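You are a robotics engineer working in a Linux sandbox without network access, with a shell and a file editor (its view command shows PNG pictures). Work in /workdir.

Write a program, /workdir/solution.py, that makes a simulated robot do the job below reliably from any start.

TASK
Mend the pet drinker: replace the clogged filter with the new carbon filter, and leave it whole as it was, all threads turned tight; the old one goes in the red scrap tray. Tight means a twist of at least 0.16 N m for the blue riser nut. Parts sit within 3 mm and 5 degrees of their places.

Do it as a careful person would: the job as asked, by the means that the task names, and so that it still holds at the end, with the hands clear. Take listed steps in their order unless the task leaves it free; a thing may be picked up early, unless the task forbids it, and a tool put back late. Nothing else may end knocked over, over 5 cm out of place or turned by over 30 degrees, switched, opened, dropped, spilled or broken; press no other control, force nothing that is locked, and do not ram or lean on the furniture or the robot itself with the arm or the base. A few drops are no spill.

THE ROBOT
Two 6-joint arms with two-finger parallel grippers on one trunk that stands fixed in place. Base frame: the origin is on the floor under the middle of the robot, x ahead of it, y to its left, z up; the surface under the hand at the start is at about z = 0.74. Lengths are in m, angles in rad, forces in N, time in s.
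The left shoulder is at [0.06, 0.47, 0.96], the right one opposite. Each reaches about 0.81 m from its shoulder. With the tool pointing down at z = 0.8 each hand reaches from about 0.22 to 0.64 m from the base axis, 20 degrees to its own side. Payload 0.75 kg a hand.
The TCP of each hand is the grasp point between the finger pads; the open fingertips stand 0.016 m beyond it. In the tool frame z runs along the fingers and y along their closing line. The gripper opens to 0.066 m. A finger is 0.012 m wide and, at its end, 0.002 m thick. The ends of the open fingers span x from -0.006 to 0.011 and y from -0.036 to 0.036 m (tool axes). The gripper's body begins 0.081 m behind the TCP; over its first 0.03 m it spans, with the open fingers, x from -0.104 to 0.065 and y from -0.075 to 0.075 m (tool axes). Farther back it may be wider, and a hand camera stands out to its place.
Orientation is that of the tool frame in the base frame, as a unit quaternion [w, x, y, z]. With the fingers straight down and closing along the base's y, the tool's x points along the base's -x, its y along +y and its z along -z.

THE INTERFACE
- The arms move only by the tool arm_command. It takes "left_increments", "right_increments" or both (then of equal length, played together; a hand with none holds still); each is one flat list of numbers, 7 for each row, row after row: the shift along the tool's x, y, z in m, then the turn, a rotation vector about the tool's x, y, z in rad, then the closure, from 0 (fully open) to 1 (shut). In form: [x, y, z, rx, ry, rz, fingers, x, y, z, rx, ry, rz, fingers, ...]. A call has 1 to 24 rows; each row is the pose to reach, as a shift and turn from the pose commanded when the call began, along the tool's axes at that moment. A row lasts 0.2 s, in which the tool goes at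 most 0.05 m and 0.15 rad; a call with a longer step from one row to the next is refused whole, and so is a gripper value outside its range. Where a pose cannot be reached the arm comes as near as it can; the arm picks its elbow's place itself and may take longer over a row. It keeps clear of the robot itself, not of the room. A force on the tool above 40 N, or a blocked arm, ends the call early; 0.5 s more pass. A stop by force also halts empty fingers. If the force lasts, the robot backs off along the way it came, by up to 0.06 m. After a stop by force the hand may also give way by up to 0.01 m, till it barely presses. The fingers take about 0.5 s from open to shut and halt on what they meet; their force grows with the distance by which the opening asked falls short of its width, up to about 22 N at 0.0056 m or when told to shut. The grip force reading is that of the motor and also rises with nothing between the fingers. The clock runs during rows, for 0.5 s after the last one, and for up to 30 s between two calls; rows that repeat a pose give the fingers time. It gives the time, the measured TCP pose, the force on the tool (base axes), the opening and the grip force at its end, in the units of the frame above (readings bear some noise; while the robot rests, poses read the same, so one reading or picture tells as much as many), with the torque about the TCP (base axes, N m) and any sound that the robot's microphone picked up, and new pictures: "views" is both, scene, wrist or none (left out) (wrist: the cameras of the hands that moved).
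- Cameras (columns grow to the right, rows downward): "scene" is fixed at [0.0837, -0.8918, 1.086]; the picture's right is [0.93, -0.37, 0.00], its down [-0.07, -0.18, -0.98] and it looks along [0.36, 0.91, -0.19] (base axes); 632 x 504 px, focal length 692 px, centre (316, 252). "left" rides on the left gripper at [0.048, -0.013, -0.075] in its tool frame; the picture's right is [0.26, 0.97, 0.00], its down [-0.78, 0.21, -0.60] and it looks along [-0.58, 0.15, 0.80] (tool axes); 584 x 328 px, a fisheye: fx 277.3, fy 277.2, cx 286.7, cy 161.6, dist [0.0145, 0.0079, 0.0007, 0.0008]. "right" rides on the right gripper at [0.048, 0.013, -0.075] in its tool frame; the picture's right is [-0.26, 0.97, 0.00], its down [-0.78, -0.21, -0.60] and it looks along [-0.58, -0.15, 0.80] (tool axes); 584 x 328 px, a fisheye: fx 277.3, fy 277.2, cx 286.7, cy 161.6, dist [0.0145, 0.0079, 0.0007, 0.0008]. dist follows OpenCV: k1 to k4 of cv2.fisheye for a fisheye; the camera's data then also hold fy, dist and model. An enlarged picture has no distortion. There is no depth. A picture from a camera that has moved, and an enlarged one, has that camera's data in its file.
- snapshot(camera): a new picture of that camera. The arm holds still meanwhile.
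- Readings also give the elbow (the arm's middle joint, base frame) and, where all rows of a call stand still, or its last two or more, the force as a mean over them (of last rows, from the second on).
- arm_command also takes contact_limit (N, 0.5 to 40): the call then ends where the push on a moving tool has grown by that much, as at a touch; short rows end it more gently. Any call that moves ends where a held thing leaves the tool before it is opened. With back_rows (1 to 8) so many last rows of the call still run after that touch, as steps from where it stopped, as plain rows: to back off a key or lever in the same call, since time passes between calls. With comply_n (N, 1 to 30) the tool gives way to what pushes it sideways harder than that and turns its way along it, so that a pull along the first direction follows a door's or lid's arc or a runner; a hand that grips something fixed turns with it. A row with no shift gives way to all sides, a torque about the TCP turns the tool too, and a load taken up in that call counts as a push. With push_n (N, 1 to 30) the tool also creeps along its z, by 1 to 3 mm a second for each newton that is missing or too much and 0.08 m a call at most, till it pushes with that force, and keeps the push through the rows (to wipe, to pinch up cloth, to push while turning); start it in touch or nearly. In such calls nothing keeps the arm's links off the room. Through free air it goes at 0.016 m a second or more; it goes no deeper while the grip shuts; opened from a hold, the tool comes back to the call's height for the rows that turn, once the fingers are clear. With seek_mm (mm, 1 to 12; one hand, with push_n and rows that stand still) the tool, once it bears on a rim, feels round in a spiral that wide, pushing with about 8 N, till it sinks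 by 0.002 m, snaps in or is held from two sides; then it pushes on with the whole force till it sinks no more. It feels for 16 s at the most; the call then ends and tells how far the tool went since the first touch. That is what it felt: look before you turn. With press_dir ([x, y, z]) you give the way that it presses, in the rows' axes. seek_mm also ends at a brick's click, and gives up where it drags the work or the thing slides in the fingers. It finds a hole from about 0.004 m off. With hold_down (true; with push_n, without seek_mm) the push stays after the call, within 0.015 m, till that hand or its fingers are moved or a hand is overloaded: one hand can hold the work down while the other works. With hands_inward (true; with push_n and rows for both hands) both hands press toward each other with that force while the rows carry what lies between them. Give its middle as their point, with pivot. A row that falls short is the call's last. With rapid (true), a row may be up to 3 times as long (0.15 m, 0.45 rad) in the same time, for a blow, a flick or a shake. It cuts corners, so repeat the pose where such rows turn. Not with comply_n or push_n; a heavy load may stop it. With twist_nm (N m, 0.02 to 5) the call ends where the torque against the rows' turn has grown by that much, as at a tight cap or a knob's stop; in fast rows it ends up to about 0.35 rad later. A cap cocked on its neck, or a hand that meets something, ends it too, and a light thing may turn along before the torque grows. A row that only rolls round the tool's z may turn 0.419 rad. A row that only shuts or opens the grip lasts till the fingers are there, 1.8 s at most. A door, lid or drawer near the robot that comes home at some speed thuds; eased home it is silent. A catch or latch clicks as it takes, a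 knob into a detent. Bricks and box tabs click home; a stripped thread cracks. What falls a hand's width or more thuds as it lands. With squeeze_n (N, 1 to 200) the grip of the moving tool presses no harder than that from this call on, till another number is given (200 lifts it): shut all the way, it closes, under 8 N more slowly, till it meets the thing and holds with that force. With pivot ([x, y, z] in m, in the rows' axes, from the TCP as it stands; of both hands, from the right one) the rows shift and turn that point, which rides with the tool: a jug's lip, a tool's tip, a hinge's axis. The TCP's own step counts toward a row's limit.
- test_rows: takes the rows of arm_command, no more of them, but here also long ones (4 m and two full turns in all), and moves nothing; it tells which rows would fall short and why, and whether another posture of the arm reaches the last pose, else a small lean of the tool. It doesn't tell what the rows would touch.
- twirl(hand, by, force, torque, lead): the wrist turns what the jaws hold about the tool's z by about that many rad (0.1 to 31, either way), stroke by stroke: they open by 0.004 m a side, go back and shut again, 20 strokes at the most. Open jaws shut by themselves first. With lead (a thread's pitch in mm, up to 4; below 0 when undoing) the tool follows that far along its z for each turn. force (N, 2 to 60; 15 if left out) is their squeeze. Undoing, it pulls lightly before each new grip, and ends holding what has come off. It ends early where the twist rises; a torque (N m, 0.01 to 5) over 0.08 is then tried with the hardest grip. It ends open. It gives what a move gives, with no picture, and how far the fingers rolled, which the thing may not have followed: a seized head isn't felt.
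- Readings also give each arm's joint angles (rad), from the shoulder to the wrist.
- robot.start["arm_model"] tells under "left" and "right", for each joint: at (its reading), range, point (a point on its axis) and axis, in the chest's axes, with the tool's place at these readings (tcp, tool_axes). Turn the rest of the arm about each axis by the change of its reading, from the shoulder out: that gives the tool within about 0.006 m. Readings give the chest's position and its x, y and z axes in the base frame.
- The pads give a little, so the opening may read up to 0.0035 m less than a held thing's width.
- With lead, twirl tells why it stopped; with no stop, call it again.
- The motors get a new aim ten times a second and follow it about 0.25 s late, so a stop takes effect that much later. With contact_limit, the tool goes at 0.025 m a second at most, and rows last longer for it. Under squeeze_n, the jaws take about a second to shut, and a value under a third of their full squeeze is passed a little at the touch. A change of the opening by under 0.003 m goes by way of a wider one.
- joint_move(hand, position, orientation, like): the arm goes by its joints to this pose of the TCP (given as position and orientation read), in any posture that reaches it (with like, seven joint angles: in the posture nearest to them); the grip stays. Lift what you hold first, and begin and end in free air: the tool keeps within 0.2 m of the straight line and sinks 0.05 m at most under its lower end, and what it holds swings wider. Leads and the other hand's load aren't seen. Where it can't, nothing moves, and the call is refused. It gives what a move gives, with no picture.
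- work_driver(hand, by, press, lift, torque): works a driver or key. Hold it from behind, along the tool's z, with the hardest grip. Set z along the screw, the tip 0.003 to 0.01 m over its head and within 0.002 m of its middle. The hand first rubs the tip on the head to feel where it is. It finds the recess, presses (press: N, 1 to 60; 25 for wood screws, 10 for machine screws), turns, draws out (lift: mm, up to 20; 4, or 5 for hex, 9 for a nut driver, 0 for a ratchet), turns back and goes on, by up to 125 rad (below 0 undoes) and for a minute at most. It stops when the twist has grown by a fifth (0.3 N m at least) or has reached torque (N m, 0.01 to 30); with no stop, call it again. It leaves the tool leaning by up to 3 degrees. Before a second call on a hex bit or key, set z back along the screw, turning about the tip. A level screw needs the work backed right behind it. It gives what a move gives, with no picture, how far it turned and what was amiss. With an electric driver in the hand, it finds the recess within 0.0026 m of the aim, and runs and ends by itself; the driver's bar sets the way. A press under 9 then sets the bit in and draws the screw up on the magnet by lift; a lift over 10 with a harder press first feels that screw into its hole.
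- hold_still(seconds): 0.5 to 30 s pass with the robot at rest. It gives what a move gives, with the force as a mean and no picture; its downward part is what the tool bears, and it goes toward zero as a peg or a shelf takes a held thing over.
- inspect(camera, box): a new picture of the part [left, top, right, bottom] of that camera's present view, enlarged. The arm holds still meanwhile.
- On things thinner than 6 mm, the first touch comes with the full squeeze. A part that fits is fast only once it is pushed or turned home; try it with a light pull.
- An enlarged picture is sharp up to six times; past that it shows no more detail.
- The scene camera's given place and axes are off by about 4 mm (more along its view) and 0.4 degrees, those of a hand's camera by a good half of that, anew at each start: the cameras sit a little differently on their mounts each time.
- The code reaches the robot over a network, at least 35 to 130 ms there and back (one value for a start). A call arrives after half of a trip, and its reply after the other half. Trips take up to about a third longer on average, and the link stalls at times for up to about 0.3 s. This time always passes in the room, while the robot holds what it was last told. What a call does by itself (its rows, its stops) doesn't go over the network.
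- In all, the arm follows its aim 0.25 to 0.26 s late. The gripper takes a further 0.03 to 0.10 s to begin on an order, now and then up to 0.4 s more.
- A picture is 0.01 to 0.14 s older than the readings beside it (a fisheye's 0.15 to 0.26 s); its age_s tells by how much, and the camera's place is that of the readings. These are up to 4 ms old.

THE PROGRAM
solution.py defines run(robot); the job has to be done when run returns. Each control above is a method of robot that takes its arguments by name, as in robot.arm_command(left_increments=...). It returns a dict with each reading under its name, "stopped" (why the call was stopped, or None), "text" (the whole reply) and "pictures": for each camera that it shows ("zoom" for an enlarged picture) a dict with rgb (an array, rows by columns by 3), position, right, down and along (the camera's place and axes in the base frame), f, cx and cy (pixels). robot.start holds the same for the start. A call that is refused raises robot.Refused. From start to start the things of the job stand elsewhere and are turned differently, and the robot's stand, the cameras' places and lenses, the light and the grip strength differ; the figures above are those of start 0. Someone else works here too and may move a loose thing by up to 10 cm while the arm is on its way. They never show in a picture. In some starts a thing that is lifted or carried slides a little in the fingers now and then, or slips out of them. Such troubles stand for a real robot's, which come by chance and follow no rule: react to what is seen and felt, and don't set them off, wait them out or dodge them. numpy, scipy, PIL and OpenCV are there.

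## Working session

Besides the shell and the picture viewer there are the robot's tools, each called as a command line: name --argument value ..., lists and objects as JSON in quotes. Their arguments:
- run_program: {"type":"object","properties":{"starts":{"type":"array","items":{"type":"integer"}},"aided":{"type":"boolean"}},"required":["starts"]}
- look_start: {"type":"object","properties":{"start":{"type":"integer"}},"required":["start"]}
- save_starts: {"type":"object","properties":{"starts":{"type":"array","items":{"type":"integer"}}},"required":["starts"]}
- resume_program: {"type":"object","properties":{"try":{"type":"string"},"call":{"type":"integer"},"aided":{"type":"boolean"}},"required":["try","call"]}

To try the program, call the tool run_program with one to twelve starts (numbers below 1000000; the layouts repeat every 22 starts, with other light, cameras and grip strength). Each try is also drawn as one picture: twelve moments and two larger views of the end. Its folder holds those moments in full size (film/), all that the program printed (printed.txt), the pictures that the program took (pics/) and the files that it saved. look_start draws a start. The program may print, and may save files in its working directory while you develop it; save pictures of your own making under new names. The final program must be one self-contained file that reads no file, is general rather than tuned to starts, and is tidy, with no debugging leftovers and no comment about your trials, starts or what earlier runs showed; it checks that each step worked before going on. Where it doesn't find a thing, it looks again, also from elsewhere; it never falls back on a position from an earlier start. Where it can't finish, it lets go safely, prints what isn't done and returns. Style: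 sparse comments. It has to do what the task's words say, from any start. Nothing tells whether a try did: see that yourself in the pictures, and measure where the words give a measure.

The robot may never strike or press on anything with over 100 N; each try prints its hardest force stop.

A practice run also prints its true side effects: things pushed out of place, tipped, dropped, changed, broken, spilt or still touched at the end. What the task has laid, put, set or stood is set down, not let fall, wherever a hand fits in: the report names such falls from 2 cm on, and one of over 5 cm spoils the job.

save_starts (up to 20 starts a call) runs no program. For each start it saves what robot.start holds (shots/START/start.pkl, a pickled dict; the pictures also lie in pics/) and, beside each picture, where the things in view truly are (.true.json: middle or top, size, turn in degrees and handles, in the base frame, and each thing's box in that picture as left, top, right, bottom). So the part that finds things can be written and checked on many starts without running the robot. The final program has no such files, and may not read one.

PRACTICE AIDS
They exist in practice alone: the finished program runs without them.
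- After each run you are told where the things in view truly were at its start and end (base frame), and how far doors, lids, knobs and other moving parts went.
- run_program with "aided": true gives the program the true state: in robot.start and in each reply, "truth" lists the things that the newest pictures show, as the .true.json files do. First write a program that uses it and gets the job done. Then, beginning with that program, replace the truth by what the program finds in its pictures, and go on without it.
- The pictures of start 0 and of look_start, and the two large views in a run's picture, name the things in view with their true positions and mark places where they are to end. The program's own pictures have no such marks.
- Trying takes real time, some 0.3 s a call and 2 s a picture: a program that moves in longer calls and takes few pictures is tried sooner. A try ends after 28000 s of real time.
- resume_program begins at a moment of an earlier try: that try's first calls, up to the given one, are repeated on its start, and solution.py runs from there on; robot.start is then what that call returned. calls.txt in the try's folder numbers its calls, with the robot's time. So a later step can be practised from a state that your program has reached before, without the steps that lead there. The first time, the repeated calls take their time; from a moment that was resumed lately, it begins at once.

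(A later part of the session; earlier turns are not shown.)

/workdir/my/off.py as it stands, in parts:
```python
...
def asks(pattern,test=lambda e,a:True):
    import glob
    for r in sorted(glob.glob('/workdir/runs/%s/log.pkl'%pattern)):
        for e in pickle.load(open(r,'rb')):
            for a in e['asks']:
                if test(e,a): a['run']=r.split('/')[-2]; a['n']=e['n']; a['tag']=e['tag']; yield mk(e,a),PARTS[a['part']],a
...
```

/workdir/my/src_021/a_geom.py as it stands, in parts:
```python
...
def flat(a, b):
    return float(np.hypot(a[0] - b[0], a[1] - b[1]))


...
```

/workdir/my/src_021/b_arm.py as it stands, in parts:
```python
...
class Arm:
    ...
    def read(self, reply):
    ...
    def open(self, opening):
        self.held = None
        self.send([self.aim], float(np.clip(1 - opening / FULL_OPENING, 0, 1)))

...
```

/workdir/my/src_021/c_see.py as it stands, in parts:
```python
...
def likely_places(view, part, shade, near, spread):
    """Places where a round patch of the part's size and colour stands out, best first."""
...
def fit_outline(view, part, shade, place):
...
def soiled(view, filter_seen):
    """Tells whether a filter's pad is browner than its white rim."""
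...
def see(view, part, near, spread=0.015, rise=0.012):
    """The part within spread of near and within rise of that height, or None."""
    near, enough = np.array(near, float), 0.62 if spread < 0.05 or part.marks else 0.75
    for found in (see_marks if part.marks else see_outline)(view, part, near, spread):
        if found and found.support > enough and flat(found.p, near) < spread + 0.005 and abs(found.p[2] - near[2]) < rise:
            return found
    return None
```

```bash
cd /workdir && sed -n '421,$p' src/d_job.py; cat src/dbg.py; cat build.sh
```

```text
        self.dish_yaw = self.dish_yaw if DISH in self.stack else None
        arm.move((arm.p + UP * 0.008, arm.R), step=0.003)
        self.draw_off()
        self.park(arm)

    def draw_off(self):
        """Lifts the held part clear of the riser."""
        arm = self.left
        for _ in range(4):
            if arm.load[2] > RISER_TOP + 0.007:
                return
            arm.move((at(self.tank, RISER_TOP + 0.013) - arm.R @ arm.foot, arm.R), step=0.005, touching=True, contact_limit=9)
        raise Setback(f'the {arm.held.name} does not come off the riser')

    def scrap(self, part):
        arm = self.right
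        for _ in range(3):
            tray = self.loose.pop(TRAY)
            lean = next(self.leans(arm, part, at(tray, TRAY_FLOOR)), None)
            R = self.hold(arm, part, at(tray, TRAY_FLOOR), lean or 0)
            self.loose[TRAY] = tray
            if R is None:
                raise Trouble('the tray is out of reach')
            if flat(self.loose[part], tray) < 0.03:
                found = self.sight(self.over_tray(R, 0.07), part, at(self.loose[TRAY], TRAY_FLOOR), 0.02, 0.02)
                if found and found.tilt < 6 and found.p[2] < TRAY_FLOOR + 0.012:
                    return
            if self.serves(arm, part, self.loose[part]) is None:
                self.pass_on(part, arm)
            self.over(arm, part, self.serves(arm, part, self.loose[part], 0) or 0)
            self.over_tray(R, 0.07)
            lean = self.serves(arm, part, self.loose[part])
            if lean is not None:
                self.take(arm, part, lean)
                self.lay_in_tray(lean)
        raise Setback('the clogged filter does not lie flat in the tray')

    def lay_in_tray(self, lean):
        arm, tray = self.right, self.loose.pop(TRAY)
        R = self.hold(arm, OLD, at(tray, TRAY_FLOOR), lean)
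        self.loose[TRAY] = tray
        if R is None:
            raise Setback('the tray has to be reached in another way')
        self.travel(arm, at(tray, TRAY_FLOOR + 0.045) - R @ arm.foot, R)
        view = arm.hide_load(arm.look())
        found = self.sight(view, TRAY, tray, 0.04, 0.025) or self.sight(view, TRAY, tray, 0.12, 0.025)
        if found and flat(found.p, tray) > 0.012:
            self.loose[TRAY] = at(found.p, BOARD)
            raise Setback('the tray is not where it was')
        self.set_down(arm, at(tray, TRAY_FLOOR), R)

    def work_in(self, top, shift):
        """Feels the held part's bore onto the riser, whose tip it meets at that height. Tells whether it went on."""
        arm, z = self.left, top - 2 * MM
        for radius in np.array([1.5, 2, 2.5, 3, 3.5]) * MM:
            arm.circle_down(at(self.tank + shift, z), radius)
            if arm.load[2] < top - 4.5 * MM or arm.push > 7:
                break
            z = min(z, arm.load[2]) - 3 * MM if arm.push < 3 else arm.load[2] - 2 * MM
        return arm.load[2] < top - 4.5 * MM

    def slip_on(self, part, found):
        """Puts the held part over the riser and lowers it to its seat."""
        arm = self.left
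        yaw = wrap(self.yaws[part] + self.tank_turn - found.yaw + arm.yaw, 2 * np.pi / part.fold) if found and part.fold else 0
        R, top = posture(yaw), RISER_TOP - part.mouth
        self.travel(arm, at(self.tank, top + 0.012) - R @ arm.foot, R)
        for shift in np.array([(0, 0), (0, 0), (-2.5, 0), (2.5, 0), (0, 2.5), (0, -2.5)]) * MM:
            view = arm.look()
            found = self.in_hand(arm, view)
            if found and part.fold and found.tilt > 2.5:
                if found.tilt > 12:
                    raise Setback(f'the {part.name} sits askew in the fingers')
                R = rot(np.cross(found.axis, UP)) @ arm.R
            if DISH in self.stack and not self.see_tank(arm.hide_load(view)):
                raise Setback('the drinker is not where it was')
            arm.settle(at(self.tank + shift, top + 0.006) - R @ arm.foot, R, across=1.8 * MM, height=3 * MM)
            if self.work_in(top, shift):
                break
            arm.move((at(arm.p, arm.p[2] + top + 0.01 - arm.load[2]), R), step=0.005)
        else:
            raise Setback(f'the {part.name} does not go on the riser')
        seat = part.seat + (THREAD if part is NUT else 0)
        for _ in range(3):
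            if arm.load[2] > seat + 0.012:
                arm.move((at(self.tank, seat + 0.005) - arm.R @ arm.foot, arm.R), step=0.008, touching=True, contact_limit=12)
        if part is CAP:
            self.press_cap()
        elif arm.load[2] < seat + 0.012:
            arm.lower(at(arm.load, seat - 0.003), firm=5, beyond=0)
        if arm.load[2] > seat + 0.005:
            raise Setback(f'the {part.name} sticks on the riser')
        self.loose.pop(part, None)
        self.stack.append(part)
        self.let_go(arm, HOVER)

    def press_cap(self):
        arm = self.left
        for depth in np.array([3, 5, 7, 9, 11, 13]) * MM:
            if arm.push > (10 if 'snap' in arm.told else 24):
                break
            arm.move((arm.p - UP * depth, arm.R), step=0.003, touching=True)

    def seated(self, part):
        found = self.sight(self.over_tank(), part, at(self.tank, part.seat + 0.003), 0.006, 0.015)
        if part is CAP:
            return found and ('snap' in self.left.told or self.doubted)
        return found and found.tilt < 4 and found.p[2] < part.seat + (4.5 if part is NUT else 3) * MM

    def fit(self, part):
        arm = self.left
        arm.told = ''
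        if part not in self.stack:
            if self.serves(arm, part, self.loose[part]) is None:
                self.pass_on(part, arm)
            if self.busy is not arm or flat(arm.p, self.tank) > 0.01:
                self.over_tank()
            self.slip_on(part, self.take(arm, part))
        if part is NUT:
            self.tighten()
        if not self.seated(part):
            self.doubted = True
            self.remove(part)
            raise Setback(f'the {part.name} was not seated')

    def free_hand(self):
        """Puts down or lets go of what the working hand holds, and lifts it clear."""
        arm = self.busy
        if arm.held:
            on_riser = flat(arm.p, self.tank) < 0.02
            if on_riser:
                self.draw_off()
            else:
                arm.move((arm.p + UP * 0.02, arm.R), step=0.01)
            self.park(arm, LEANS[np.argmin(np.abs(LEANS - np.arccos(-arm.R[2, 2])))] * (not on_riser))
        else:
            arm.open(min(FULL_OPENING, max(arm.opening + 0.014, 0.03)))
            arm.move((at(arm.p, max(arm.p[2], min(arm.p[2] + 0.06, HOVER))), arm.R), step=0.015)
            if abs(arm.q[5]) > 2:
                arm.roll(-arm.q[5])

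    def persist(self, step, part):
        self.doubted, failed, lost = False, False, None
        for _ in range(8):
            try:
                if failed:
                    self.free_hand()
                if lost is not None:
                    self.loose[part] = lost
                    self.locate(part)
                    lost = None
                return step(part)
            except Setback as setback:
                failed = True
                lost = self.busy.load if isinstance(setback, Slip) else lost
                print(f'{setback}: trying again')
        raise Trouble(f'the {part.name} gave trouble too often')

    def run(self):
        self.survey()
        while self.to_do:
            if self.to_do[0][0] == self.scrap and NEW not in self.stack and self.serves(self.right, OLD, self.loose[OLD]) is None:
                self.to_do[:2] = self.to_do[1::-1]
            self.persist(*self.to_do[0])
            self.to_do.pop(0)
        self.rest(self.busy)

    def leave_load(self):
        """Lowers what could not be put away until it bears on something, and lets go."""
        arm = self.busy
        if arm.held:
            arm.lower(at(arm.load, BOARD), contact_limit=6)
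            self.let_go(arm, arm.p[2] + 0.05)

    def give_up(self, reason):
        for action in (self.free_hand, self.leave_load, lambda: self.rest(self.busy)) if self.busy else ():
            with suppress(Trouble, self.robot.Refused):
                action()
        steps = dict.fromkeys(f'{step.__name__} the {part.name}' for step, part in self.to_do)
        print(f'Not finished, as {reason}. Not done: {", ".join(steps) or "moving the hands clear"}.')


def run(robot):
    job = Job(robot)
    try:
        job.run()
        print('The drinker is mended.')
    except (Trouble, robot.Refused) as reason:
        job.give_up(reason)


import pickle, time, traceback, functools
np.set_printoptions(precision=1, suppress=True, linewidth=200)
LOG, TRUTH, OUT, NOW = [], {}, [], dict(n=0, t=0, tag='')
NAMES = {'cap': 'orange spout cap', 'leaf': 'green leaf spout', 'nut': 'blue riser nut', 'dish': 'white drinking dish', 'sieve': 'steel hair sieve', 'clogged filter': 'clogged filter', 'new filter': 'carbon filter', 'tank': 'pet drinker tank', 'tray': 'red scrap tray'}
def say(*a):
    OUT.append('%3d %4.0f ' % (NOW['n'], NOW['t']) + ' '.join(str(x) for x in a))
    open('trace.txt', 'a').write(OUT[-1] + '\n')
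class Spy:
    def __init__(self, robot):
        self._r = robot; self.start = robot.start; self.Refused = robot.Refused
        self.note(robot.start)
    def note(self, r):
        for t in r.get('truth', []) or []: TRUTH[t['name']] = t
        NOW['t'] = r.get('time', NOW['t'])
    def __getattr__(self, name):
        f = getattr(self._r, name)
        def call(**kw):
            r = f(**kw); NOW['n'] += 1; self.note(r)
            extra = [l for l in r['text'].split('\n') if not l.startswith(('time:', 'left_', 'right_', 'chest', 'left joints allow', 'right joints allow')) and 'times; it has an f' not in l and l.strip() and not l.startswith(('stops so far', 'stopped in'))]
            if extra or r.get('stopped'): say('   !!', r.get('stopped'), ' / '.join(extra))
            if name == 'arm_command':
                s = 'left' if 'left_increments' in kw else 'right'
                say('      .', s[0], len(kw[s + '_increments']) // 7, np.array(r[s + '_position']) * 1e3, 'j7 %.2f op %.1f' % (r[s + '_joint angles'][6], r[s + '_opening'] * 1e3), 'F', r[s + '_ft_force'], 'Tz', r[s + '_ft_torque'][2])
            return r
        return call
_see = see
def see(view, part, near, spread=0.015, rise=0.012):
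    t = time.process_time(); f = _see(view, part, near, spread, rise); T = TRUTH.get(NAMES[part.name])
    if NOW.get('rgb') is not view.rgb:
        NOW['rgb'] = view.rgb
        LOG.append(dict(n=NOW['n'], tag=NOW['tag'], view=dict({k: v for k, v in view.__dict__.items() if k not in ('grey', 'smooth', 'clear')}, rgb=cv2.imencode('.webp', view.rgb, [cv2.IMWRITE_WEBP_QUALITY, 97])[1]), asks=[]))
    LOG[-1]['asks'].append(dict(part=part.name, near=np.array(near), spread=spread, rise=rise, clear=np.packbits(view.clear), found=f and dict(f.__dict__), truth=T))
    say('    see', part.name, np.array(near) * 1e3, f and ((f.p - near) * 1e3, np.degrees(f.axis[:2]), 'yaw %.1f sup %.2f' % (np.degrees(f.yaw), f.support)), T and (T.get('centre'), T.get('yaw'), T.get('tilt')), '%.1fs' % (time.process_time() - t))
    return f
def _wrap(cls, name, depth):
    f = getattr(cls, name)
    def g(self, *a, **k):
        say(' ' * depth + name, *[x.name if isinstance(x, Part) else x.side if isinstance(x, Arm) else np.round(x, 3).tolist() if isinstance(x, (float, np.ndarray)) and np.ndim(x) < 2 else '' for x in a])
        if depth == 0: NOW['tag'] = name + ' ' + (a[0].name if a else '')
        try: return f(self, *a, **k)
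        except Trouble as e:
            say(' ' * depth + 'TROUBLE in', name, e); raise
    g.__name__ = name; setattr(cls, name, g)
for _n in 'survey remove scrap fit free_hand'.split(): _wrap(Job, _n, 0)
for _n in 'search locate over over_tank let_go over_tray pass_on park press_cap work_in draw_off lay_in_tray grip set_down slip_on unscrew tighten cinch regrip_nut'.split(): _wrap(Job, _n, 2)
_persist = Job.persist
def persist(self, step, part):
    state = {k: v for k, v in self.__dict__.items() if k not in ('robot', 'left', 'right', 'busy', 'stack', 'loose', 'yaws', 'to_do')}
    pickle.dump(dict(job=state, to_do=[(f.__name__, p.name) for f, p in self.to_do], busy=self.busy.side, stack=[p.name for p in self.stack], loose={p.name: v for p, v in self.loose.items()}, yaws={p.name: v for p, v in self.yaws.items()},
        arms={a.side: {k: v for k, v in a.__dict__.items() if k not in ('robot', 'lens')} for a in (self.left, self.right)}),
        open('state_%d_%s_%s.pkl' % (NOW['n'], getattr(step, '__name__', ''), part.name.split()[0]), 'wb'))
    return _persist(self, step, part)
Job.persist = persist
_run = run
def run(robot):
    try: _run(Spy(robot))
    except Trouble as e: print('TROUBLE', e)
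    except Exception: say(traceback.format_exc()); print(traceback.format_exc()[-700:])
    finally:
        pickle.dump(LOG, open('log.pkl', 'wb'))
#!/bin/sh
cd /workdir; if [ "$1" = final ]; then cat src/a_geom.py src/b_arm.py src/c_see.py src/d_job.py > solution.py; else cat src/a_geom.py src/b_arm.py src/c_see.py src/d_job.py src/dbg.py $1 > solution.py; fi
python3 -c "import solution"
```

```bash
cd /workdir && cat my/show.py my/miss.py my/off.py; grep -n -v '      \. ' runs/021_start147/trace.txt | awk -F: '{print}' | sed -n '95,175p' | cut -c1-220
```

```text
import sys,pickle,numpy as np,cv2,re
from PIL import Image
run,pat,cols,scale=sys.argv[1],sys.argv[2],int(sys.argv[3]),float(sys.argv[4])
ims=[]
for r in run.split(','):
  for e in pickle.load(open('runs/%s/log.pkl'%r,'rb')):
    if re.search(pat,e['tag']):
        im=cv2.resize(e['view']['rgb'],None,fx=scale,fy=scale,interpolation=cv2.INTER_AREA).copy()
        cv2.putText(im,'%d %s'%(e['n'],e['tag']),(3,14),0,.45,(255,255,0),1); ims.append(im)
h=max(i.shape[0] for i in ims); w=max(i.shape[1] for i in ims)
out=np.zeros((h*((len(ims)-1)//cols+1),w*cols,3),np.uint8)
for k,i in enumerate(ims): out[k//cols*h:k//cols*h+i.shape[0],k%cols*w:k%cols*w+i.shape[1]]=i
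Image.fromarray(out).save('my/a.png'); print(len(ims))
exec(open('/workdir/my/off.py').read())
pat,cond,cols,scale=sys.argv[1],sys.argv[2],int(sys.argv[3]),float(sys.argv[4])
ims=[]
for v,part,a in asks(pat,lambda e,a:eval(cond,dict(e=e,a=a,part=a['part'],n=e['n'],miss=a['found'] is None,np=np))):
    f=see(v,part,a['near'],a['spread'],a['rise'])
    c=[s for s in (see_marks if part.marks else see_outline)(v,part,a['near'],a['spread']) if s]
    s=f or (max(c,key=lambda s:s.support) if c else Sighting(np.r_[a['near'],0,0,0],0))
    print(a['run'],a['n'],a['part'],bool(f),(s.p-a['near'])*1e3,'tilt %.1f sup %.2f'%(s.tilt,s.support))
    ims.append(draw(v,part,s,'%s %d %s'%(a['run'][9:],a['n'],'ok' if f else 'MISS')))
save(ims[:int(sys.argv[5]) if len(sys.argv)>5 else 12],cols,scale=scale)
import pickle,re,sys,os
for f in ('a_geom','b_arm','c_see'): exec(open('/workdir/src/%s.py'%f).read())
np.set_printoptions(precision=2,suppress=True,linewidth=200)
PARTS={p.name:p for p in (CAP,LEAF,NUT,DISH,SIEVE,OLD,NEW,TANK,TRAY)}
def mk(e,ask):
    v=View.__new__(View); v.__dict__.update(e['view']); v.rgb=cv2.imdecode(v.rgb,1); v.grey=cv2.cvtColor(v.rgb,cv2.COLOR_RGB2GRAY).astype(np.float32)
    v.smooth=cv2.GaussianBlur(v.rgb.astype(np.float32),(0,0),.7); v.clear=np.unpackbits(ask['clear'])[:v.grey.size].reshape(v.grey.shape).copy()
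    return v
def asks(pattern,test=lambda e,a:True):
    import glob
    for r in sorted(glob.glob('/workdir/runs/%s/log.pkl'%pattern)):
        for e in pickle.load(open(r,'rb')):
            for a in e['asks']:
                if test(e,a): a['run']=r.split('/')[-2]; a['n']=e['n']; a['tag']=e['tag']; yield mk(e,a),PARTS[a['part']],a
def draw(v,part,s,text=''):
    im=v.rgb.copy(); im[v.clear==0]=im[v.clear==0]*.6+np.array([60,0,60])
    if s:
        x=np.r_[s.p,rotvec(rot(np.cross(UP,s.axis)))[:2],s.yaw]
        pts=np.concatenate([circle(*r) for r in part.marks]) if part.marks else part.rings.reshape(-1,3)
        for u in v.project(placed(pts,x)): cv2.circle(im,(int(u[0]*16),int(u[1]*16)),20,(255,0,0),-1,16,4)
    cv2.putText(im,text,(3,20),0,.7,(255,255,0),2); return im
def save(ims,cols,name='my/a.png',scale=1):
    from PIL import Image
    ims=[cv2.resize(i,None,fx=scale,fy=scale,interpolation=cv2.INTER_AREA) for i in ims]
    h=max(i.shape[0] for i in ims); w=max(i.shape[1] for i in ims)
    out=np.zeros((h*((len(ims)-1)//cols+1),w*cols,3),np.uint8)
    for k,i in enumerate(ims): out[k//cols*h:k//cols*h+i.shape[0],k%cols*w:k%cols*w+i.shape[1]]=i
    Image.fromarray(out).save(name)
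def ortho(v,c,z,half,res):
    g=np.arange(-half,half,res); X,Y=np.meshgrid(g,-g)
    uv=v.project(np.dstack([X+c[0],Y+c[1],np.full_like(X,z)])).astype(np.float32)
    return cv2.remap(v.rgb,uv[...,0],uv[...,1],cv2.INTER_CUBIC)
218:154  277     see clogged filter [428.   44.2 812. ] (array([ 0. , -1.1, -5.6]), array([-0.3,  0.4]), 'yaw 28.1 sup 1.00') ([0.429, 0.052, 0.818], -89.0, 0) 0.2s
219:154  277   grip left clogged filter [0.428, 0.044, 0.807] 
224:158  284   draw_off
226:159  289   park left
227:159  289   set_down left [0.281, 0.091, 0.749] 
229:161  292     see clogged filter [283.1  92.5 792.9] (array([-0.7,  0.4, -0.4]), array([-1. ,  0.2]), 'yaw -21.5 sup 0.94') ([0.285, 0.104, 0.804], -89.0, 1) 0.3s
232:163  296   let_go left 0.819
236:167  299     see clogged filter [282.9  88.4 749. ] (array([ 0.3, -0.9, -0.5]), array([0.4, 0.9]), 'yaw 28.4 sup 1.00') ([0.287, 0.099, 0.76], -88.0, 0) 0.3s
237:167  299 scrap clogged filter
238:167  299   over right clogged filter 0.175
242:171  311     see clogged filter [283.2  87.5 749. ] None ([0.287, 0.099, 0.76], -88.0, 0) 0.6s
243:171  311     see clogged filter [283.2  87.5 749. ] None ([0.287, 0.099, 0.76], -88.0, 0) 0.6s
244:171  311   locate clogged filter
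248:175  323     see tank [428.   44.2 749. ] (array([-0.2,  0.3,  0.8]), array([-0., -0.]), 'yaw -10.9 sup 0.97') ([0.429, 0.053, 0.822], -89.0, 0) 0.2s
249:175  323     see clogged filter [427.8  44.6 812. ] None ([0.287, 0.099, 0.76], -88.0, 0) 0.2s
250:175  323   search clogged filter [0.283, 0.088, 0.749] 
252:177  327     see clogged filter [283.2  87.5 749. ] (array([ 2. , -5.2, -0.1]), array([2.7, 1.3]), 'yaw 30.3 sup 1.00') ([0.287, 0.099, 0.76], -88.0, 0) 0.3s
256:181  338     see clogged filter [285.2  82.4 749. ] None ([0.287, 0.099, 0.76], -88.0, 0) 0.6s
257:181  338     see clogged filter [285.2  82.4 749. ] None ([0.287, 0.099, 0.76], -88.0, 0) 0.5s
258:181  338   locate clogged filter
262:185  351     see tank [427.8  44.6 749. ] (array([ 0.2, -0.4,  0.7]), array([-0., -0.]), 'yaw -9.6 sup 0.94') ([0.429, 0.053, 0.822], -89.0, 0) 0.2s
263:185  351     see clogged filter [428.   44.2 812. ] None ([0.287, 0.099, 0.76], -88.0, 0) 0.1s
264:185  351   search clogged filter [0.285, 0.082, 0.749] 
266:187  354     see clogged filter [285.2  82.4 749. ] (array([ 0.2,  1.1, -0.2]), array([2.5, 1.3]), 'yaw 32.5 sup 1.00') ([0.287, 0.099, 0.76], -88.0, 0) 0.3s
270:191  366     see clogged filter [285.4  83.4 749. ] None ([0.287, 0.099, 0.76], -88.0, 0) 0.5s
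271:191  366     see clogged filter [285.4  83.4 749. ] None ([0.287, 0.099, 0.76], -88.0, 0) 0.5s
272:191  366   locate clogged filter
276:195  378     see tank [428.   44.2 749. ] (array([-0.1,  0.2,  0.7]), array([-0., -0.]), 'yaw -8.0 sup 0.97') ([0.429, 0.053, 0.822], -89.0, 0) 0.3s
277:195  378     see clogged filter [427.9  44.4 812. ] None ([0.287, 0.099, 0.76], -88.0, 0) 0.2s
278:195  378   search clogged filter [0.285, 0.083, 0.749] 
280:197  382     see clogged filter [285.4  83.4 749. ] (array([-0.2,  0. , -0.2]), array([2.5, 1.2]), 'yaw 32.8 sup 1.00') ([0.287, 0.099, 0.76], -88.0, 0) 0.3s
284:201  394     see clogged filter [285.2  83.5 749. ] None ([0.287, 0.099, 0.76], -88.0, 0) 0.6s
285:201  394     see clogged filter [285.2  83.5 749. ] None ([0.287, 0.099, 0.76], -88.0, 0) 0.5s
286:201  394   locate clogged filter
290:205  406     see tank [427.9  44.4 749. ] (array([ 0.1, -0. ,  0.4]), array([-0.,  0.]), 'yaw -8.4 sup 0.97') ([0.429, 0.053, 0.822], -89.0, 0) 0.3s
291:205  406     see clogged filter [428.1  44.4 812. ] None ([0.287, 0.099, 0.76], -88.0, 0) 0.2s
292:205  406   search clogged filter [0.285, 0.083, 0.749] 
294:207  410     see clogged filter [285.2  83.5 749. ] (array([ 0.1, -0.2, -0. ]), array([2.4, 1.2]), 'yaw 30.4 sup 1.00') ([0.287, 0.099, 0.76], -88.0, 0) 0.4s
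298:211  422     see clogged filter [285.3  83.3 749. ] None ([0.287, 0.099, 0.76], -88.0, 0) 0.6s
299:211  422     see clogged filter [285.3  83.3 749. ] None ([0.287, 0.099, 0.76], -88.0, 0) 0.5s
300:211  422   locate clogged filter
304:215  434     see tank [428.1  44.4 749. ] (array([ 0. , -0.1,  0.8]), array([-0., -0.]), 'yaw -12.5 sup 0.99') ([0.429, 0.053, 0.822], -89.0, 0) 0.3s
305:215  434     see clogged filter [428.1  44.3 812. ] None ([0.287, 0.099, 0.76], -88.0, 0) 0.1s
306:215  434   search clogged filter [0.285, 0.083, 0.749] 
308:217  438     see clogged filter [285.3  83.3 749. ] (array([ 0.2, -0.5, -0. ]), array([2.7, 1.3]), 'yaw 29.9 sup 1.00') ([0.287, 0.099, 0.76], -88.0, 0) 0.6s
309:217  438   TROUBLE in over the clogged filter does not keep its place
310:217  438 TROUBLE in scrap the clogged filter does not keep its place
311:217  438 free_hand
314:219  440 scrap clogged filter
315:219  440   over right clogged filter 0.175
319:223  451     see clogged filter [285.5  82.8 749. ] None ([0.287, 0.099, 0.76], -88.0, 0) 0.5s
320:223  451     see clogged filter [285.5  82.8 749. ] None ([0.287, 0.099, 0.76], -88.0, 0) 0.5s
321:223  451   locate clogged filter
325:227  464     see tank [428.1  44.3 749. ] (array([-0. ,  0.2,  0.7]), array([-0., -0.]), 'yaw -9.1 sup 0.97') ([0.429, 0.053, 0.822], -89.0, 0) 0.2s
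326:227  464     see clogged filter [428.1  44.5 812. ] None ([0.287, 0.099, 0.76], -88.0, 0) 0.2s
327:227  464   search clogged filter [0.286, 0.083, 0.749] 
329:229  468     see clogged filter [285.5  82.8 749. ] (array([-0.4,  0.8, -0.4]), array([2.1, 1.3]), 'yaw 30.6 sup 1.00') ([0.287, 0.099, 0.76], -88.0, 0) 0.3s
333:233  479     see clogged filter [285.2  83.6 749. ] None ([0.287, 0.099, 0.76], -88.0, 0) 0.5s
334:233  479     see clogged filter [285.2  83.6 749. ] None ([0.287, 0.099, 0.76], -88.0, 0) 0.4s
335:233  479   locate clogged filter
339:237  492     see tank [428.1  44.5 749. ] (array([-0.2, -0.1,  1.1]), array([-0., -0.]), 'yaw -10.9 sup 0.96') ([0.429, 0.053, 0.822], -89.0, 0) 0.2s
340:237  492     see clogged filter [427.9  44.4 812. ] None ([0.287, 0.099, 0.76], -88.0, 0) 0.2s
341:237  492   search clogged filter [0.285, 0.084, 0.749] 
343:239  495     see clogged filter [285.2  83.6 749. ] (array([ 0.2, -0.7, -0.2]), array([2.9, 1.2]), 'yaw 31.1 sup 1.00') ([0.287, 0.099, 0.76], -88.0, 0) 0.3s
347:243  507     see clogged filter [285.4  82.9 749. ] None ([0.287, 0.099, 0.76], -88.0, 0) 0.6s
348:243  507     see clogged filter [285.4  82.9 749. ] None ([0.287, 0.099, 0.76], -88.0, 0) 0.4s
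349:243  507   locate clogged filter
353:247  519     see tank [427.9  44.4 749. ] (array([0.4, 0.3, 0.5]), array([-0., -0.]), 'yaw -9.9 sup 0.97') ([0.429, 0.053, 0.822], -89.0, 0) 0.3s
354:247  519     see clogged filter [428.2  44.6 812. ] None ([0.287, 0.099, 0.76], -88.0, 0) 0.3s
355:247  519   search clogged filter [0.285, 0.083, 0.749] 
357:249  523     see clogged filter [285.4  82.9 749. ] (array([ 0.1,  0.2, -0.1]), array([2.3, 1.6]), 'yaw 30.8 sup 1.00') ([0.287, 0.099, 0.76], -88.0, 0) 0.3s
361:253  535     see clogged filter [285.5  83.1 749. ] None ([0.287, 0.099, 0.76], -88.0, 0) 0.9s
362:253  535     see clogged filter [285.5  83.1 749. ] None ([0.287, 0.099, 0.76], -88.0, 0) 0.6s
363:253  535   locate clogged filter
367:257  548     see tank [428.2  44.6 749. ] (array([-0.3, -0.1,  0.7]), array([-0., -0.]), 'yaw -11.5 sup 0.96') ([0.429, 0.053, 0.822], -89.0, 0) 0.3s
368:257  548     see clogged filter [427.9  44.5 812. ] None ([0.287, 0.099, 0.76], -88.0, 0) 0.4s
369:257  548   search clogged filter [0.286, 0.083, 0.749] 
371:259  552     see clogged filter [285.5  83.1 749. ] (array([ 0.1,  0.4, -0.2]), array([1.8, 1.4]), 'yaw 28.4 sup 0.99') ([0.287, 0.099, 0.76], -88.0, 0) 0.3s
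375:263  563     see clogged filter [285.6  83.4 749. ] None ([0.287, 0.099, 0.76], -88.0, 0) 0.5s
376:263  563     see clogged filter [285.6  83.4 749. ] None ([0.287, 0.099, 0.76], -88.0, 0) 0.6s
377:263  563   locate clogged filter
```

```bash
cd /workdir && python3 my/miss.py '021_start147' "part=='clogged filter' and n in (171,181,191) and a['spread']<.05" 3 0.6; cat > my/t3.py <<'E'
exec(open('/workdir/my/off.py').read())
for v,part,a in asks('021_start147',lambda e,a: a['part']=='clogged filter' and e['n'] in (171,181,191) and a['spread']<.05):
    rgb=v.smooth; edge=part.edge(rgb)
    for place in [a['near']]+likely_places(v,part,part.colour(rgb),a['near'],a['spread']):
        f=fit_outline(v,part,edge,place)
        print(a['n'],(place-a['near'])*1e3, f and ((f.p-a['near'])*1e3,f.tilt,f.support,soiled(v,f)))
E
python3 my/t3.py; grep -n 'see new filter' runs/021_start147/trace.txt | head -5
```

```text
021_start147 171 clogged filter False [20.63  6.88  0.  ] tilt 0.0 sup 0.20
021_start147 181 clogged filter False [19.08  8.02 -2.32] tilt 6.8 sup 0.49
021_start147 191 clogged filter False [18.71  7.41 -0.8 ] tilt 7.2 sup 0.51
171 [0. 0. 0.] (array([-0.22,  1.04,  1.68]), 4.947635755433519, np.float64(0.1951219512195122), np.False_)
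171 [20.63  6.88  0.  ] (array([20.63,  6.88,  0.  ]), 0.0, np.float64(0.20253164556962025), np.True_)
171 [-20.63   6.88   0.  ] (array([-22.06,   6.71,  -2.19]), 4.269117739653615, np.float64(0.12790697674418605), np.True_)
171 [-27.5  -20.63   0.  ] None
181 [0. 0. 0.] (array([ 2.94,  1.71, -2.76]), 2.8831751164934825, np.float64(0.1590909090909091), np.False_)
181 [20.63  6.88  0.  ] (array([19.08,  8.02, -2.32]), 6.785107640813529, np.float64(0.49382716049382713), np.True_)
181 [-27.5  -13.75   0.  ] None
181 [-20.63  20.63   0.  ] (array([-17.27,  20.68,  -8.61]), 12.68609365172115, np.float64(0.18072289156626506), np.False_)
191 [0. 0. 0.] (array([ 1.73,  3.6 , -3.29]), 13.676821544096144, np.float64(0.11363636363636363), np.False_)
191 [20.63  6.88  0.  ] (array([18.71,  7.41, -0.8 ]), 7.18397387758337, np.float64(0.5061728395061729), np.True_)
191 [-34.37 -13.75   0.  ] None
191 [-20.63   6.88   0.  ] (array([-17.83,   6.71,   0.29]), 8.52373395419374, np.float64(0.20238095238095238), np.False_)
191 [-27.5  27.5   0. ] None
10:  8   19     see new filter [ 328.1 -137.   749. ] (array([-10. ,  47.8,  -3.3]), array([1.9, 6.4]), 'yaw -16.4 sup 1.00') ([0.312, -0.067, 0.76], 104.0, 0) 0.3s
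16: 13   27     see new filter [318.1 -89.2 749. ] (array([-2.8, 10.8, -2.6]), array([1.6, 5.5]), 'yaw -9.1 sup 0.90') ([0.312, -0.067, 0.76], 104.0, 0) 0.4s
18: 15   30     see new filter [317.3 -71.6 749. ] (array([ 3.2, -1.5,  0. ]), array([-2. , -0.8]), 'yaw -9.8 sup 1.00') ([0.312, -0.067, 0.76], 104.0, 0) 0.3s
20: 17   32     see new filter [318.  -74.1 749. ] (array([-0.5,  0.3, -0.1]), array([ 0.2, -0.1]), 'yaw -13.1 sup 1.00') ([0.312, -0.067, 0.76], 104.0, 0) 0.3s
568:393  878     see new filter [317.8 -74.  749. ] (array([-12. ,  -5.6,   0.8]), array([-0. ,  1.3]), 'yaw -19.0 sup 1.00') ([0.312, -0.067, 0.76], 104.0, 0) 0.2s
```

View /workdir/my/a.png

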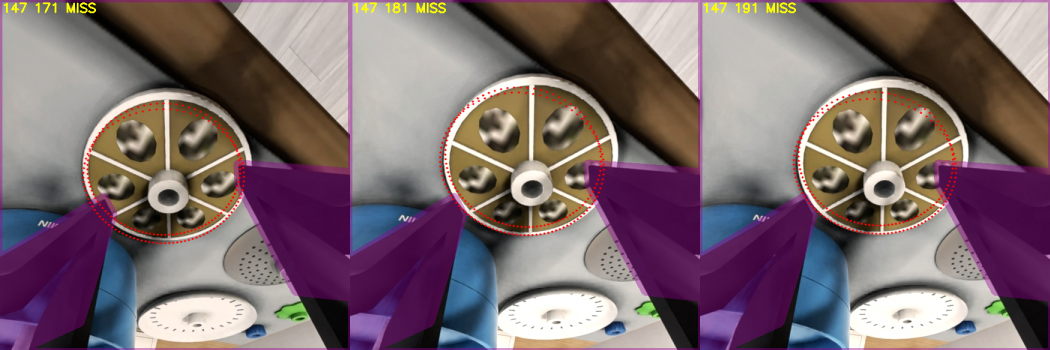

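```bash
cd /workdir && cat > my/t3.py <<'E'
exec(open('/workdir/my/off.py').read())
for v,part,a in asks('021_start147',lambda e,a: a['part']=='clogged filter' and e['n'] in (171,181,191) and a['spread']<.05):
  for dz in (0,.006,.012,.018,.024):
    f=see(v,part,a['near']+[0,0,dz],.04,.03)
    print(a['n'],dz, f and ((f.p-a['near'])*1e3,np.degrees(f.axis[:2]),f.support), v.t)
E
python3 my/t3.py; grep -n -B3 -A25 'scrap clogged filter' runs/021_start147/trace.txt | sed -n '1,14p' | cut -c1-200;  grep -n  'see clogged filter' runs/021_start147/trace.txt | grep -v None | tail -12 | cut -c1-200; sed -n '520,570p' runs/021_start147/trace.txt | cut -c1-200
```

```text
171 0 None [0.23 0.05 0.88]
171 0.006 None [0.23 0.05 0.88]
171 0.012 None [0.23 0.05 0.88]
171 0.018 (array([13.01,  4.75,  2.24]), array([-1.22,  0.17]), np.float64(0.9620253164556962)) [0.23 0.05 0.88]
171 0.024 None [0.23 0.05 0.88]
181 0 None [0.24 0.04 0.88]
181 0.006 None [0.24 0.04 0.88]
181 0.012 None [0.24 0.04 0.88]
181 0.018 None [0.24 0.04 0.88]
181 0.024 None [0.24 0.04 0.88]
191 0 None [0.24 0.04 0.88]
191 0.006 (array([10.22,  8.31,  2.06]), array([-1.16,  0.11]), np.float64(0.9259259259259259)) [0.24 0.04 0.88]
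191 0.012 (array([10.23,  8.36,  2.03]), array([-1.17,  0.11]), np.float64(0.9512195121951219)) [0.24 0.04 0.88]
191 0.018 None [0.24 0.04 0.88]
191 0.024 None [0.24 0.04 0.88]
234-165  298       . l 4 [283.9  85.4 816.9] j7 1.11 op 39.1 F [-0.3, 0.3, -2.5] Tz 0.02
235-166  299       . l 1 [283.8  85.4 817.2] j7 1.11 op 66.0 F [0.3, -0.3, -2.1] Tz -0.04
236-167  299     see clogged filter [282.9  88.4 749. ] (array([ 0.3, -0.9, -0.5]), array([0.4, 0.9]), 'yaw 28.4 sup 1.00') ([0.287, 0.099, 0.76], -88.0, 0) 0.3s
237:167  299 scrap clogged filter
238-167  299   over right clogged filter 0.175
239-168  304       . l 19 [417.2 449.4 962.7] j7 0.05 op 66.0 F [-3.5, 0.1, 0.3] Tz 0.02
240-169  310       . r 24 [278.6  82.4 809.9] j7 0.39 op 66.1 F [-0.5, 0.5, 0.0] Tz -0.01
241-170  311       . r 1 [278.8  82.1 808.8] j7 0.39 op 66.1 F [0.7, 0.8, 1.2] Tz -0.04
242-171  311     see clogged filter [283.2  87.5 749. ] None ([0.287, 0.099, 0.76], -88.0, 0) 0.6s
243-171  311     see clogged filter [283.2  87.5 749. ] None ([0.287, 0.099, 0.76], -88.0, 0) 0.6s
244-171  311   locate clogged filter
245-172  318       . r 24 [ 416.  -451.4  963.9] j7 0.11 op 66.1 F [-3.5, -0.1, -0.6] Tz -0.04
246-173  318       . r 1 [ 416.2 -451.4  963.9] j7 0.11 op 66.1 F [-2.8, -0.4, -1.1] Tz -0.03
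247-174  323       . l 20 [427.7  45.5 930.3] j7 0.87 op 66.0 F [-4.7, 4.8, -1.3] Tz -0.07
483:333  751     see clogged filter [285.2  83.6 749. ] (array([ 0.5, -0.8, -0.1]), array([2.7, 1.6]), 'yaw 31.0 sup 1.00') ([0.287, 0.099, 0.76], -88.0, 0) 0.3s
497:343  779     see clogged filter [285.8  82.8 749. ] (array([-0.2,  0.6, -0. ]), array([2.4, 1.4]), 'yaw 30.0 sup 1.00') ([0.287, 0.099, 0.76], -88.0, 0) 0.3s
511:353  807     see clogged filter [285.5  83.4 749. ] (array([-0.3, -0.2,  0.2]), array([2.8, 1.4]), 'yaw 31.5 sup 1.00') ([0.287, 0.099, 0.76], -88.0, 0) 0.2s
515:357  819     see clogged filter [285.3  83.1 749. ] (array([20.4,  8. , -6.2]), array([ 3.2, -8.5]), 'yaw -21.8 sup 0.62') ([0.287, 0.099, 0.76], -88.0, 0) 0.4s
524:361  824     see clogged filter [305.6  91.1 749. ] (array([-8.4,  0.1,  1.5]), array([-1.7, -0. ]), 'yaw -28.8 sup 1.00') ([0.287, 0.099, 0.76], -88.0, 0) 0.4s
526:363  827     see clogged filter [295.1  91.1 749. ] (array([1. , 0.7, 0.7]), array([-0. ,  0.1]), 'yaw -24.9 sup 1.00') ([0.287, 0.099, 0.76], -88.0, 0) 0.3s
532:367  838     see clogged filter [296.   91.9 749. ] (array([-0.2,  0.1,  0.2]), array([-0.1,  0.1]), 'yaw -21.5 sup 1.00') ([0.287, 0.099, 0.76], -88.0, 0) 0.3s
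542:376  848     see clogged filter [295.   89.4 762.9] (array([-0.3,  0.6,  0.1]), array([0.1, 0.4]), 'yaw -20.7 sup 0.97') ([0.286, 0.097, 0.774], -88.0, 1) 0.3s
549:380  856     see clogged filter [ 469.4 -258.1  794.5] (array([-0.1, -0. ,  0.1]), array([ 0.3, -0.3]), 'yaw -23.3 sup 0.74') ([0.468, -0.256, 0.811], -90.0, 3) 0.4s
557:387  864     see clogged filter [ 470.5 -258.   753. ] (array([-3.2, -0.8, -5.3]), array([3.5, 0. ]), 'yaw -17.6 sup 0.94') ([0.469, -0.257, 0.764], -89.0, 0) 0.4s
561:389  868     see clogged filter [ 470.8 -260.4  753. ] (array([-5.6,  0.1,  1.4]), array([ 4. , -0.6]), 'yaw -46.5 sup 1.00') ([0.469, -0.257, 0.764], -89.0, 0) 0.2s
854:599 1248     see clogged filter [ 470.8 -261.1  753. ] (array([-5.1,  0.1, -0.2]), array([ 4.1, -0.3]), 'yaw -42.5 sup 1.00') ([0.469, -0.257, 0.764], -89.0, 0) 0.2s
359  822       . r 5 [287.8  78.  860.8] j7 0.38 op 66.1 F [0.2, -0.4, -3.3] Tz -0.03
359  822 scrap clogged filter
359  822   over right clogged filter 0.297
360  824       . r 10 [307.7  88.8 824.8] j7 0.82 op 66.1 F [0.1, -0.7, 2.4] Tz 0.01
361  824     see clogged filter [305.6  91.1 749. ] (array([-8.4,  0.1,  1.5]), array([-1.7, -0. ]), 'yaw -28.8 sup 1.00') ([0.287, 0.099, 0.76], -88.0, 0) 0.4s
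362  827       . r 8 [292.5  92.3 820.9] j7 0.85 op 66.1 F [0.5, 0.4, 1.9] Tz 0.01
363  827     see clogged filter [295.1  91.1 749. ] (array([1. , 0.7, 0.7]), array([-0. ,  0.1]), 'yaw -24.9 sup 1.00') ([0.287, 0.099, 0.76], -88.0, 0) 0.3s
363  827   over_tray  0.07
364  833       . r 21 [ 471.1 -271.6  849.1] j7 0.51 op 66.1 F [-3.3, -1.7, 0.5] Tz -0.06
365  833     see tray [ 473.9 -271.7  749. ] (array([-4.4, 11.7, -1.9]), array([ 0.7, -0.2]), 'yaw -41.0 sup 0.88') ([0.475, -0.258, 0.764], -90.0, 0) 0.4s
365  833   over right clogged filter 0.297
366  838       . r 21 [294.1  91.1 813.7] j7 0.84 op 66.1 F [-0.7, 0.3, 0.7] Tz 0.0
367  838     see clogged filter [296.   91.9 749. ] (array([-0.2,  0.1,  0.2]), array([-0.1,  0.1]), 'yaw -21.5 sup 1.00') ([0.287, 0.099, 0.76], -88.0, 0) 0.3s
367  838   grip right clogged filter [0.296, 0.092, 0.749] 
368  840       . r 4 [296.9  90.9 789. ] j7 0.87 op 45.1 F [1.2, 0.2, 1.6] Tz 0.04
369  841       . r 3 [296.5  90.3 782.5] j7 0.87 op 45.1 F [0.3, -0.6, 1.5] Tz 0.03
370  842       . r 2 [296.2  90.  780.6] j7 0.87 op 45.1 F [-1.1, -4.1, -0.2] Tz -0.02
371  843       . r 2 [295.9  88.9 778.3] j7 0.86 op 45.1 F [-2.2, -6.7, 0.9] Tz -0.03
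372  844       . r 2 [295.4  89.8 778.9] j7 0.86 op 45.1 F [-0.9, -4.0, 0.3] Tz 0.02
373  845       . r 2 [295.3  92.2 779.5] j7 0.87 op 45.1 F [0.6, -1.3, -1.6] Tz 0.03
374  846       . r 1 [295.2  92.5 780. ] j7 0.87 op 24.8 F [0.2, -1.2, 0.4] Tz 0.03
375  848       . r 4 [294.5  90.2 793.9] j7 0.86 op 24.8 F [0.5, 0.2, -2.4] Tz -0.03
376  848     see clogged filter [295.   89.4 762.9] (array([-0.3,  0.6,  0.1]), array([0.1, 0.4]), 'yaw -20.7 sup 0.97') ([0.286, 0.097, 0.774], -88.0, 1) 0.3s
376  848   lay_in_tray 0.297
377  853       . r 22 [ 464.1 -257.3  825.6] j7 0.13 op 24.8 F [2.9, 1.9, -2.5] Tz -0.05
378  853     see tray [ 469.5 -259.9  749. ] None ([0.475, -0.258, 0.764], -90.0, 0) 0.1s
378  853     see tray [ 469.5 -259.9  749. ] None ([0.475, -0.258, 0.764], -90.0, 0) 0.1s
378  853   set_down right [0.47, -0.26, 0.753] 
379  856       . r 6 [ 469.2 -258.3  825.4] j7 0.15 op 24.8 F [-2.1, -0.9, -0.4] Tz 0.03
380  856     see clogged filter [ 469.4 -258.1  794.5] (array([-0.1, -0. ,  0.1]), array([ 0.3, -0.3]), 'yaw -23.3 sup 0.74') ([0.468, -0.256, 0.811], -90.0, 3) 0.4s
381  858       . r 4 [ 469.1 -258.8  794.5] j7 0.18 op 24.8 F [1.4, 0.7, 1.6] Tz -0.02
382  860       . r 5 [ 469.5 -258.8  782. ] j7 0.19 op 24.7 F [-0.5, 1.1, 2.7] Tz 0.01
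383  861       . r 2 [ 470.1 -258.3  780.8] j7 0.20 op 24.7 F [0.1, 0.1, 3.6] Tz 0.0
383  861   let_go right 0.819
384  862       . r 1 [ 469.7 -259.2  779.1] j7 0.21 op 38.5 F [1.2, 1.0, 0.3] Tz 0.03
385  863       . r 4 [ 470.5 -258.5  820.1] j7 0.16 op 38.5 F [-0.7, 0.5, -2.0] Tz -0.02
386  864       . r 1 [ 470.5 -258.1  820.5] j7 0.15 op 65.3 F [-0.4, 1.1, -2.4] Tz -0.05
387  864     see clogged filter [ 470.5 -258.   753. ] (array([-3.2, -0.8, -5.3]), array([3.5, 0. ]), 'yaw -17.6 sup 0.94') ([0.469, -0.257, 0.764], -89.0, 0) 0.4s
387  864   over_tray  0.07
388  868       . r 11 [ 469.6 -260.   853.7] j7 0.55 op 65.3 F [-2.7, -2.0, -0.1] Tz 0.08
389  868     see tray [ 469.5 -259.9  749. ] (array([ 1.2, -0.5, -1.3]), array([0.9, 0.1]), 'yaw -41.1 sup 0.83') ([0.475, -0.258, 0.764], -90.0, 0) 0.4s
389  868     see clogged filter [ 470.8 -260.4  753. ] (array([-5.6,  0.1,  1.4]), array([ 4. , -0.6]), 'yaw -46.5 sup 1.00') ([0.469, -0.257, 0.764], -89.0, 0) 0.2s
389  868 fit new filter
389  868   pass_on new filter left
389  868   over left new filter 0.175
390  872       . r 13 [ 418.  -448.6  971.5] j7 0.13 op 65.3 F [3.2, 0.4, 0.1] Tz -0.01
391  877       . l 24 [315.3 -69.5 829.3] j7 0.43 op 66.0 F [0.5, -0.7, 0.3] Tz -0.05
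392  878       . l 2 [315.5 -69.6 807.9] j7 0.43 op 66.0 F [0.4, -0.3, 2.4] Tz -0.05
393  878     see new filter [317.8 -74.  749. ] (array([-12. ,  -5.6,   0.8]), array([-0. ,  1.3]), 'yaw -19.0 sup 1.00') ([0.312, -0.067, 0.76], 104.0, 0) 0.2s
394  881       . l 9 [303.8 -74.2 812. ] j7 0.04 op 66.0 F [-0.4, 2.2, 1.3] Tz 0.05
395  881     see new filter [305.8 -79.5 749. ] (array([ 0.6, -0. ,  0.6]), array([-0.1,  1.2]), 'yaw -21.9 sup 1.00') ([0.312, -0.067, 0.76], 104.0, 0) 0.2s
```

```bash
cd /workdir && nproc && cat > my/stress.py <<'E'
import sys,glob,collections
from multiprocessing import Pool
exec(open('/workdir/my/off.py').read())
if len(sys.argv)>2: exec(open(sys.argv[2]).read())
import time
def one(run):
    rng=np.random.default_rng(1); out=[]
    for v,part,a in asks(run,lambda e,a: a['found'] and a['spread']>=.04 and a['part']!='tank' or a['found'] and a['part']=='tank' and e['n']%4==0 and a['spread']>=.04):
        p=a['found']['p']
        ang=rng.uniform(0,6.28); r=rng.uniform(.008,.03 if a['spread']<.05 else .09)
        near=np.r_[p[0]+r*np.cos(ang),p[1]+r*np.sin(ang),a['near'][2]]
        t=time.process_time(); f=see(v,part,near,a['spread'],a['rise'])
        out.append((part.name,a['spread'],'miss' if not f else 'ok' if flat(f.p,p)<.004 else 'off',run,a['n'],a['found']['support'],f and round(flat(f.p,p)*1e3,1),time.process_time()-t))
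    return out
runs=[r.split('/')[-1] for r in sorted(glob.glob('runs/'+sys.argv[1]))]
with Pool() as P: res=sum(P.map(one,runs,1),[])
c=collections.defaultdict(collections.Counter); T=collections.defaultdict(list)
for r in res: c[r[:2]][r[2]]+=1; T[r[:2]].append(r[-1])
for k in sorted(c): print(k,dict(c[k]),'%.2fs'%np.mean(T[k]))
for r in res:
    if r[2]!='ok': print(r[:-1])
E
export OMP_NUM_THREADS=1 OPENBLAS_NUM_THREADS=1; time python3 my/stress.py '021_*'
```

```text
2
('cap', 0.04) {'ok': 12} 0.16s
('clogged filter', 0.04) {'ok': 24, 'miss': 5} 0.29s
('clogged filter', 0.2) {'ok': 19} 0.31s
('dish', 0.04) {'ok': 13} 0.08s
('dish', 0.12) {'ok': 125} 0.08s
('dish', 0.2) {'ok': 2} 0.09s
('dish', 0.45) {'ok': 12} 0.11s
('leaf', 0.04) {'ok': 12} 0.28s
('new filter', 0.04) {'ok': 40} 0.30s
('new filter', 0.2) {'ok': 12} 0.31s
('nut', 0.04) {'ok': 12} 0.19s
('sieve', 0.04) {'ok': 12} 0.29s
('tank', 0.04) {'ok': 1} 0.36s
('tank', 0.12) {'ok': 12, 'miss': 3} 0.21s
('tray', 0.04) {'ok': 41, 'off': 1} 0.25s
('tray', 0.2) {'ok': 12} 0.32s
('clogged filter', 0.04, 'miss', '021_start110', 187, np.float64(1.0), None)
('tray', 0.04, 'off', '021_start113', 176, np.float64(1.0), 21.4)
('clogged filter', 0.04, 'miss', '021_start126', 174, np.float64(1.0), None)
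('clogged filter', 0.04, 'miss', '021_start127', 191, np.float64(1.0), None)
('tank', 0.12, 'miss', '021_start127', 240, np.float64(1.0), None)
('tank', 0.12, 'miss', '021_start135', 212, np.float64(0.9871794871794872), None)
('clogged filter', 0.04, 'miss', '021_start147', 357, np.float64(0.6219512195121951), None)
('tank', 0.12, 'miss', '021_start147', 456, np.float64(0.987012987012987), None)
('clogged filter', 0.04, 'miss', '021_start151', 230, np.float64(1.0), None)
real	0m43.242s
user	1m17.460s
sys	0m1.313s
```

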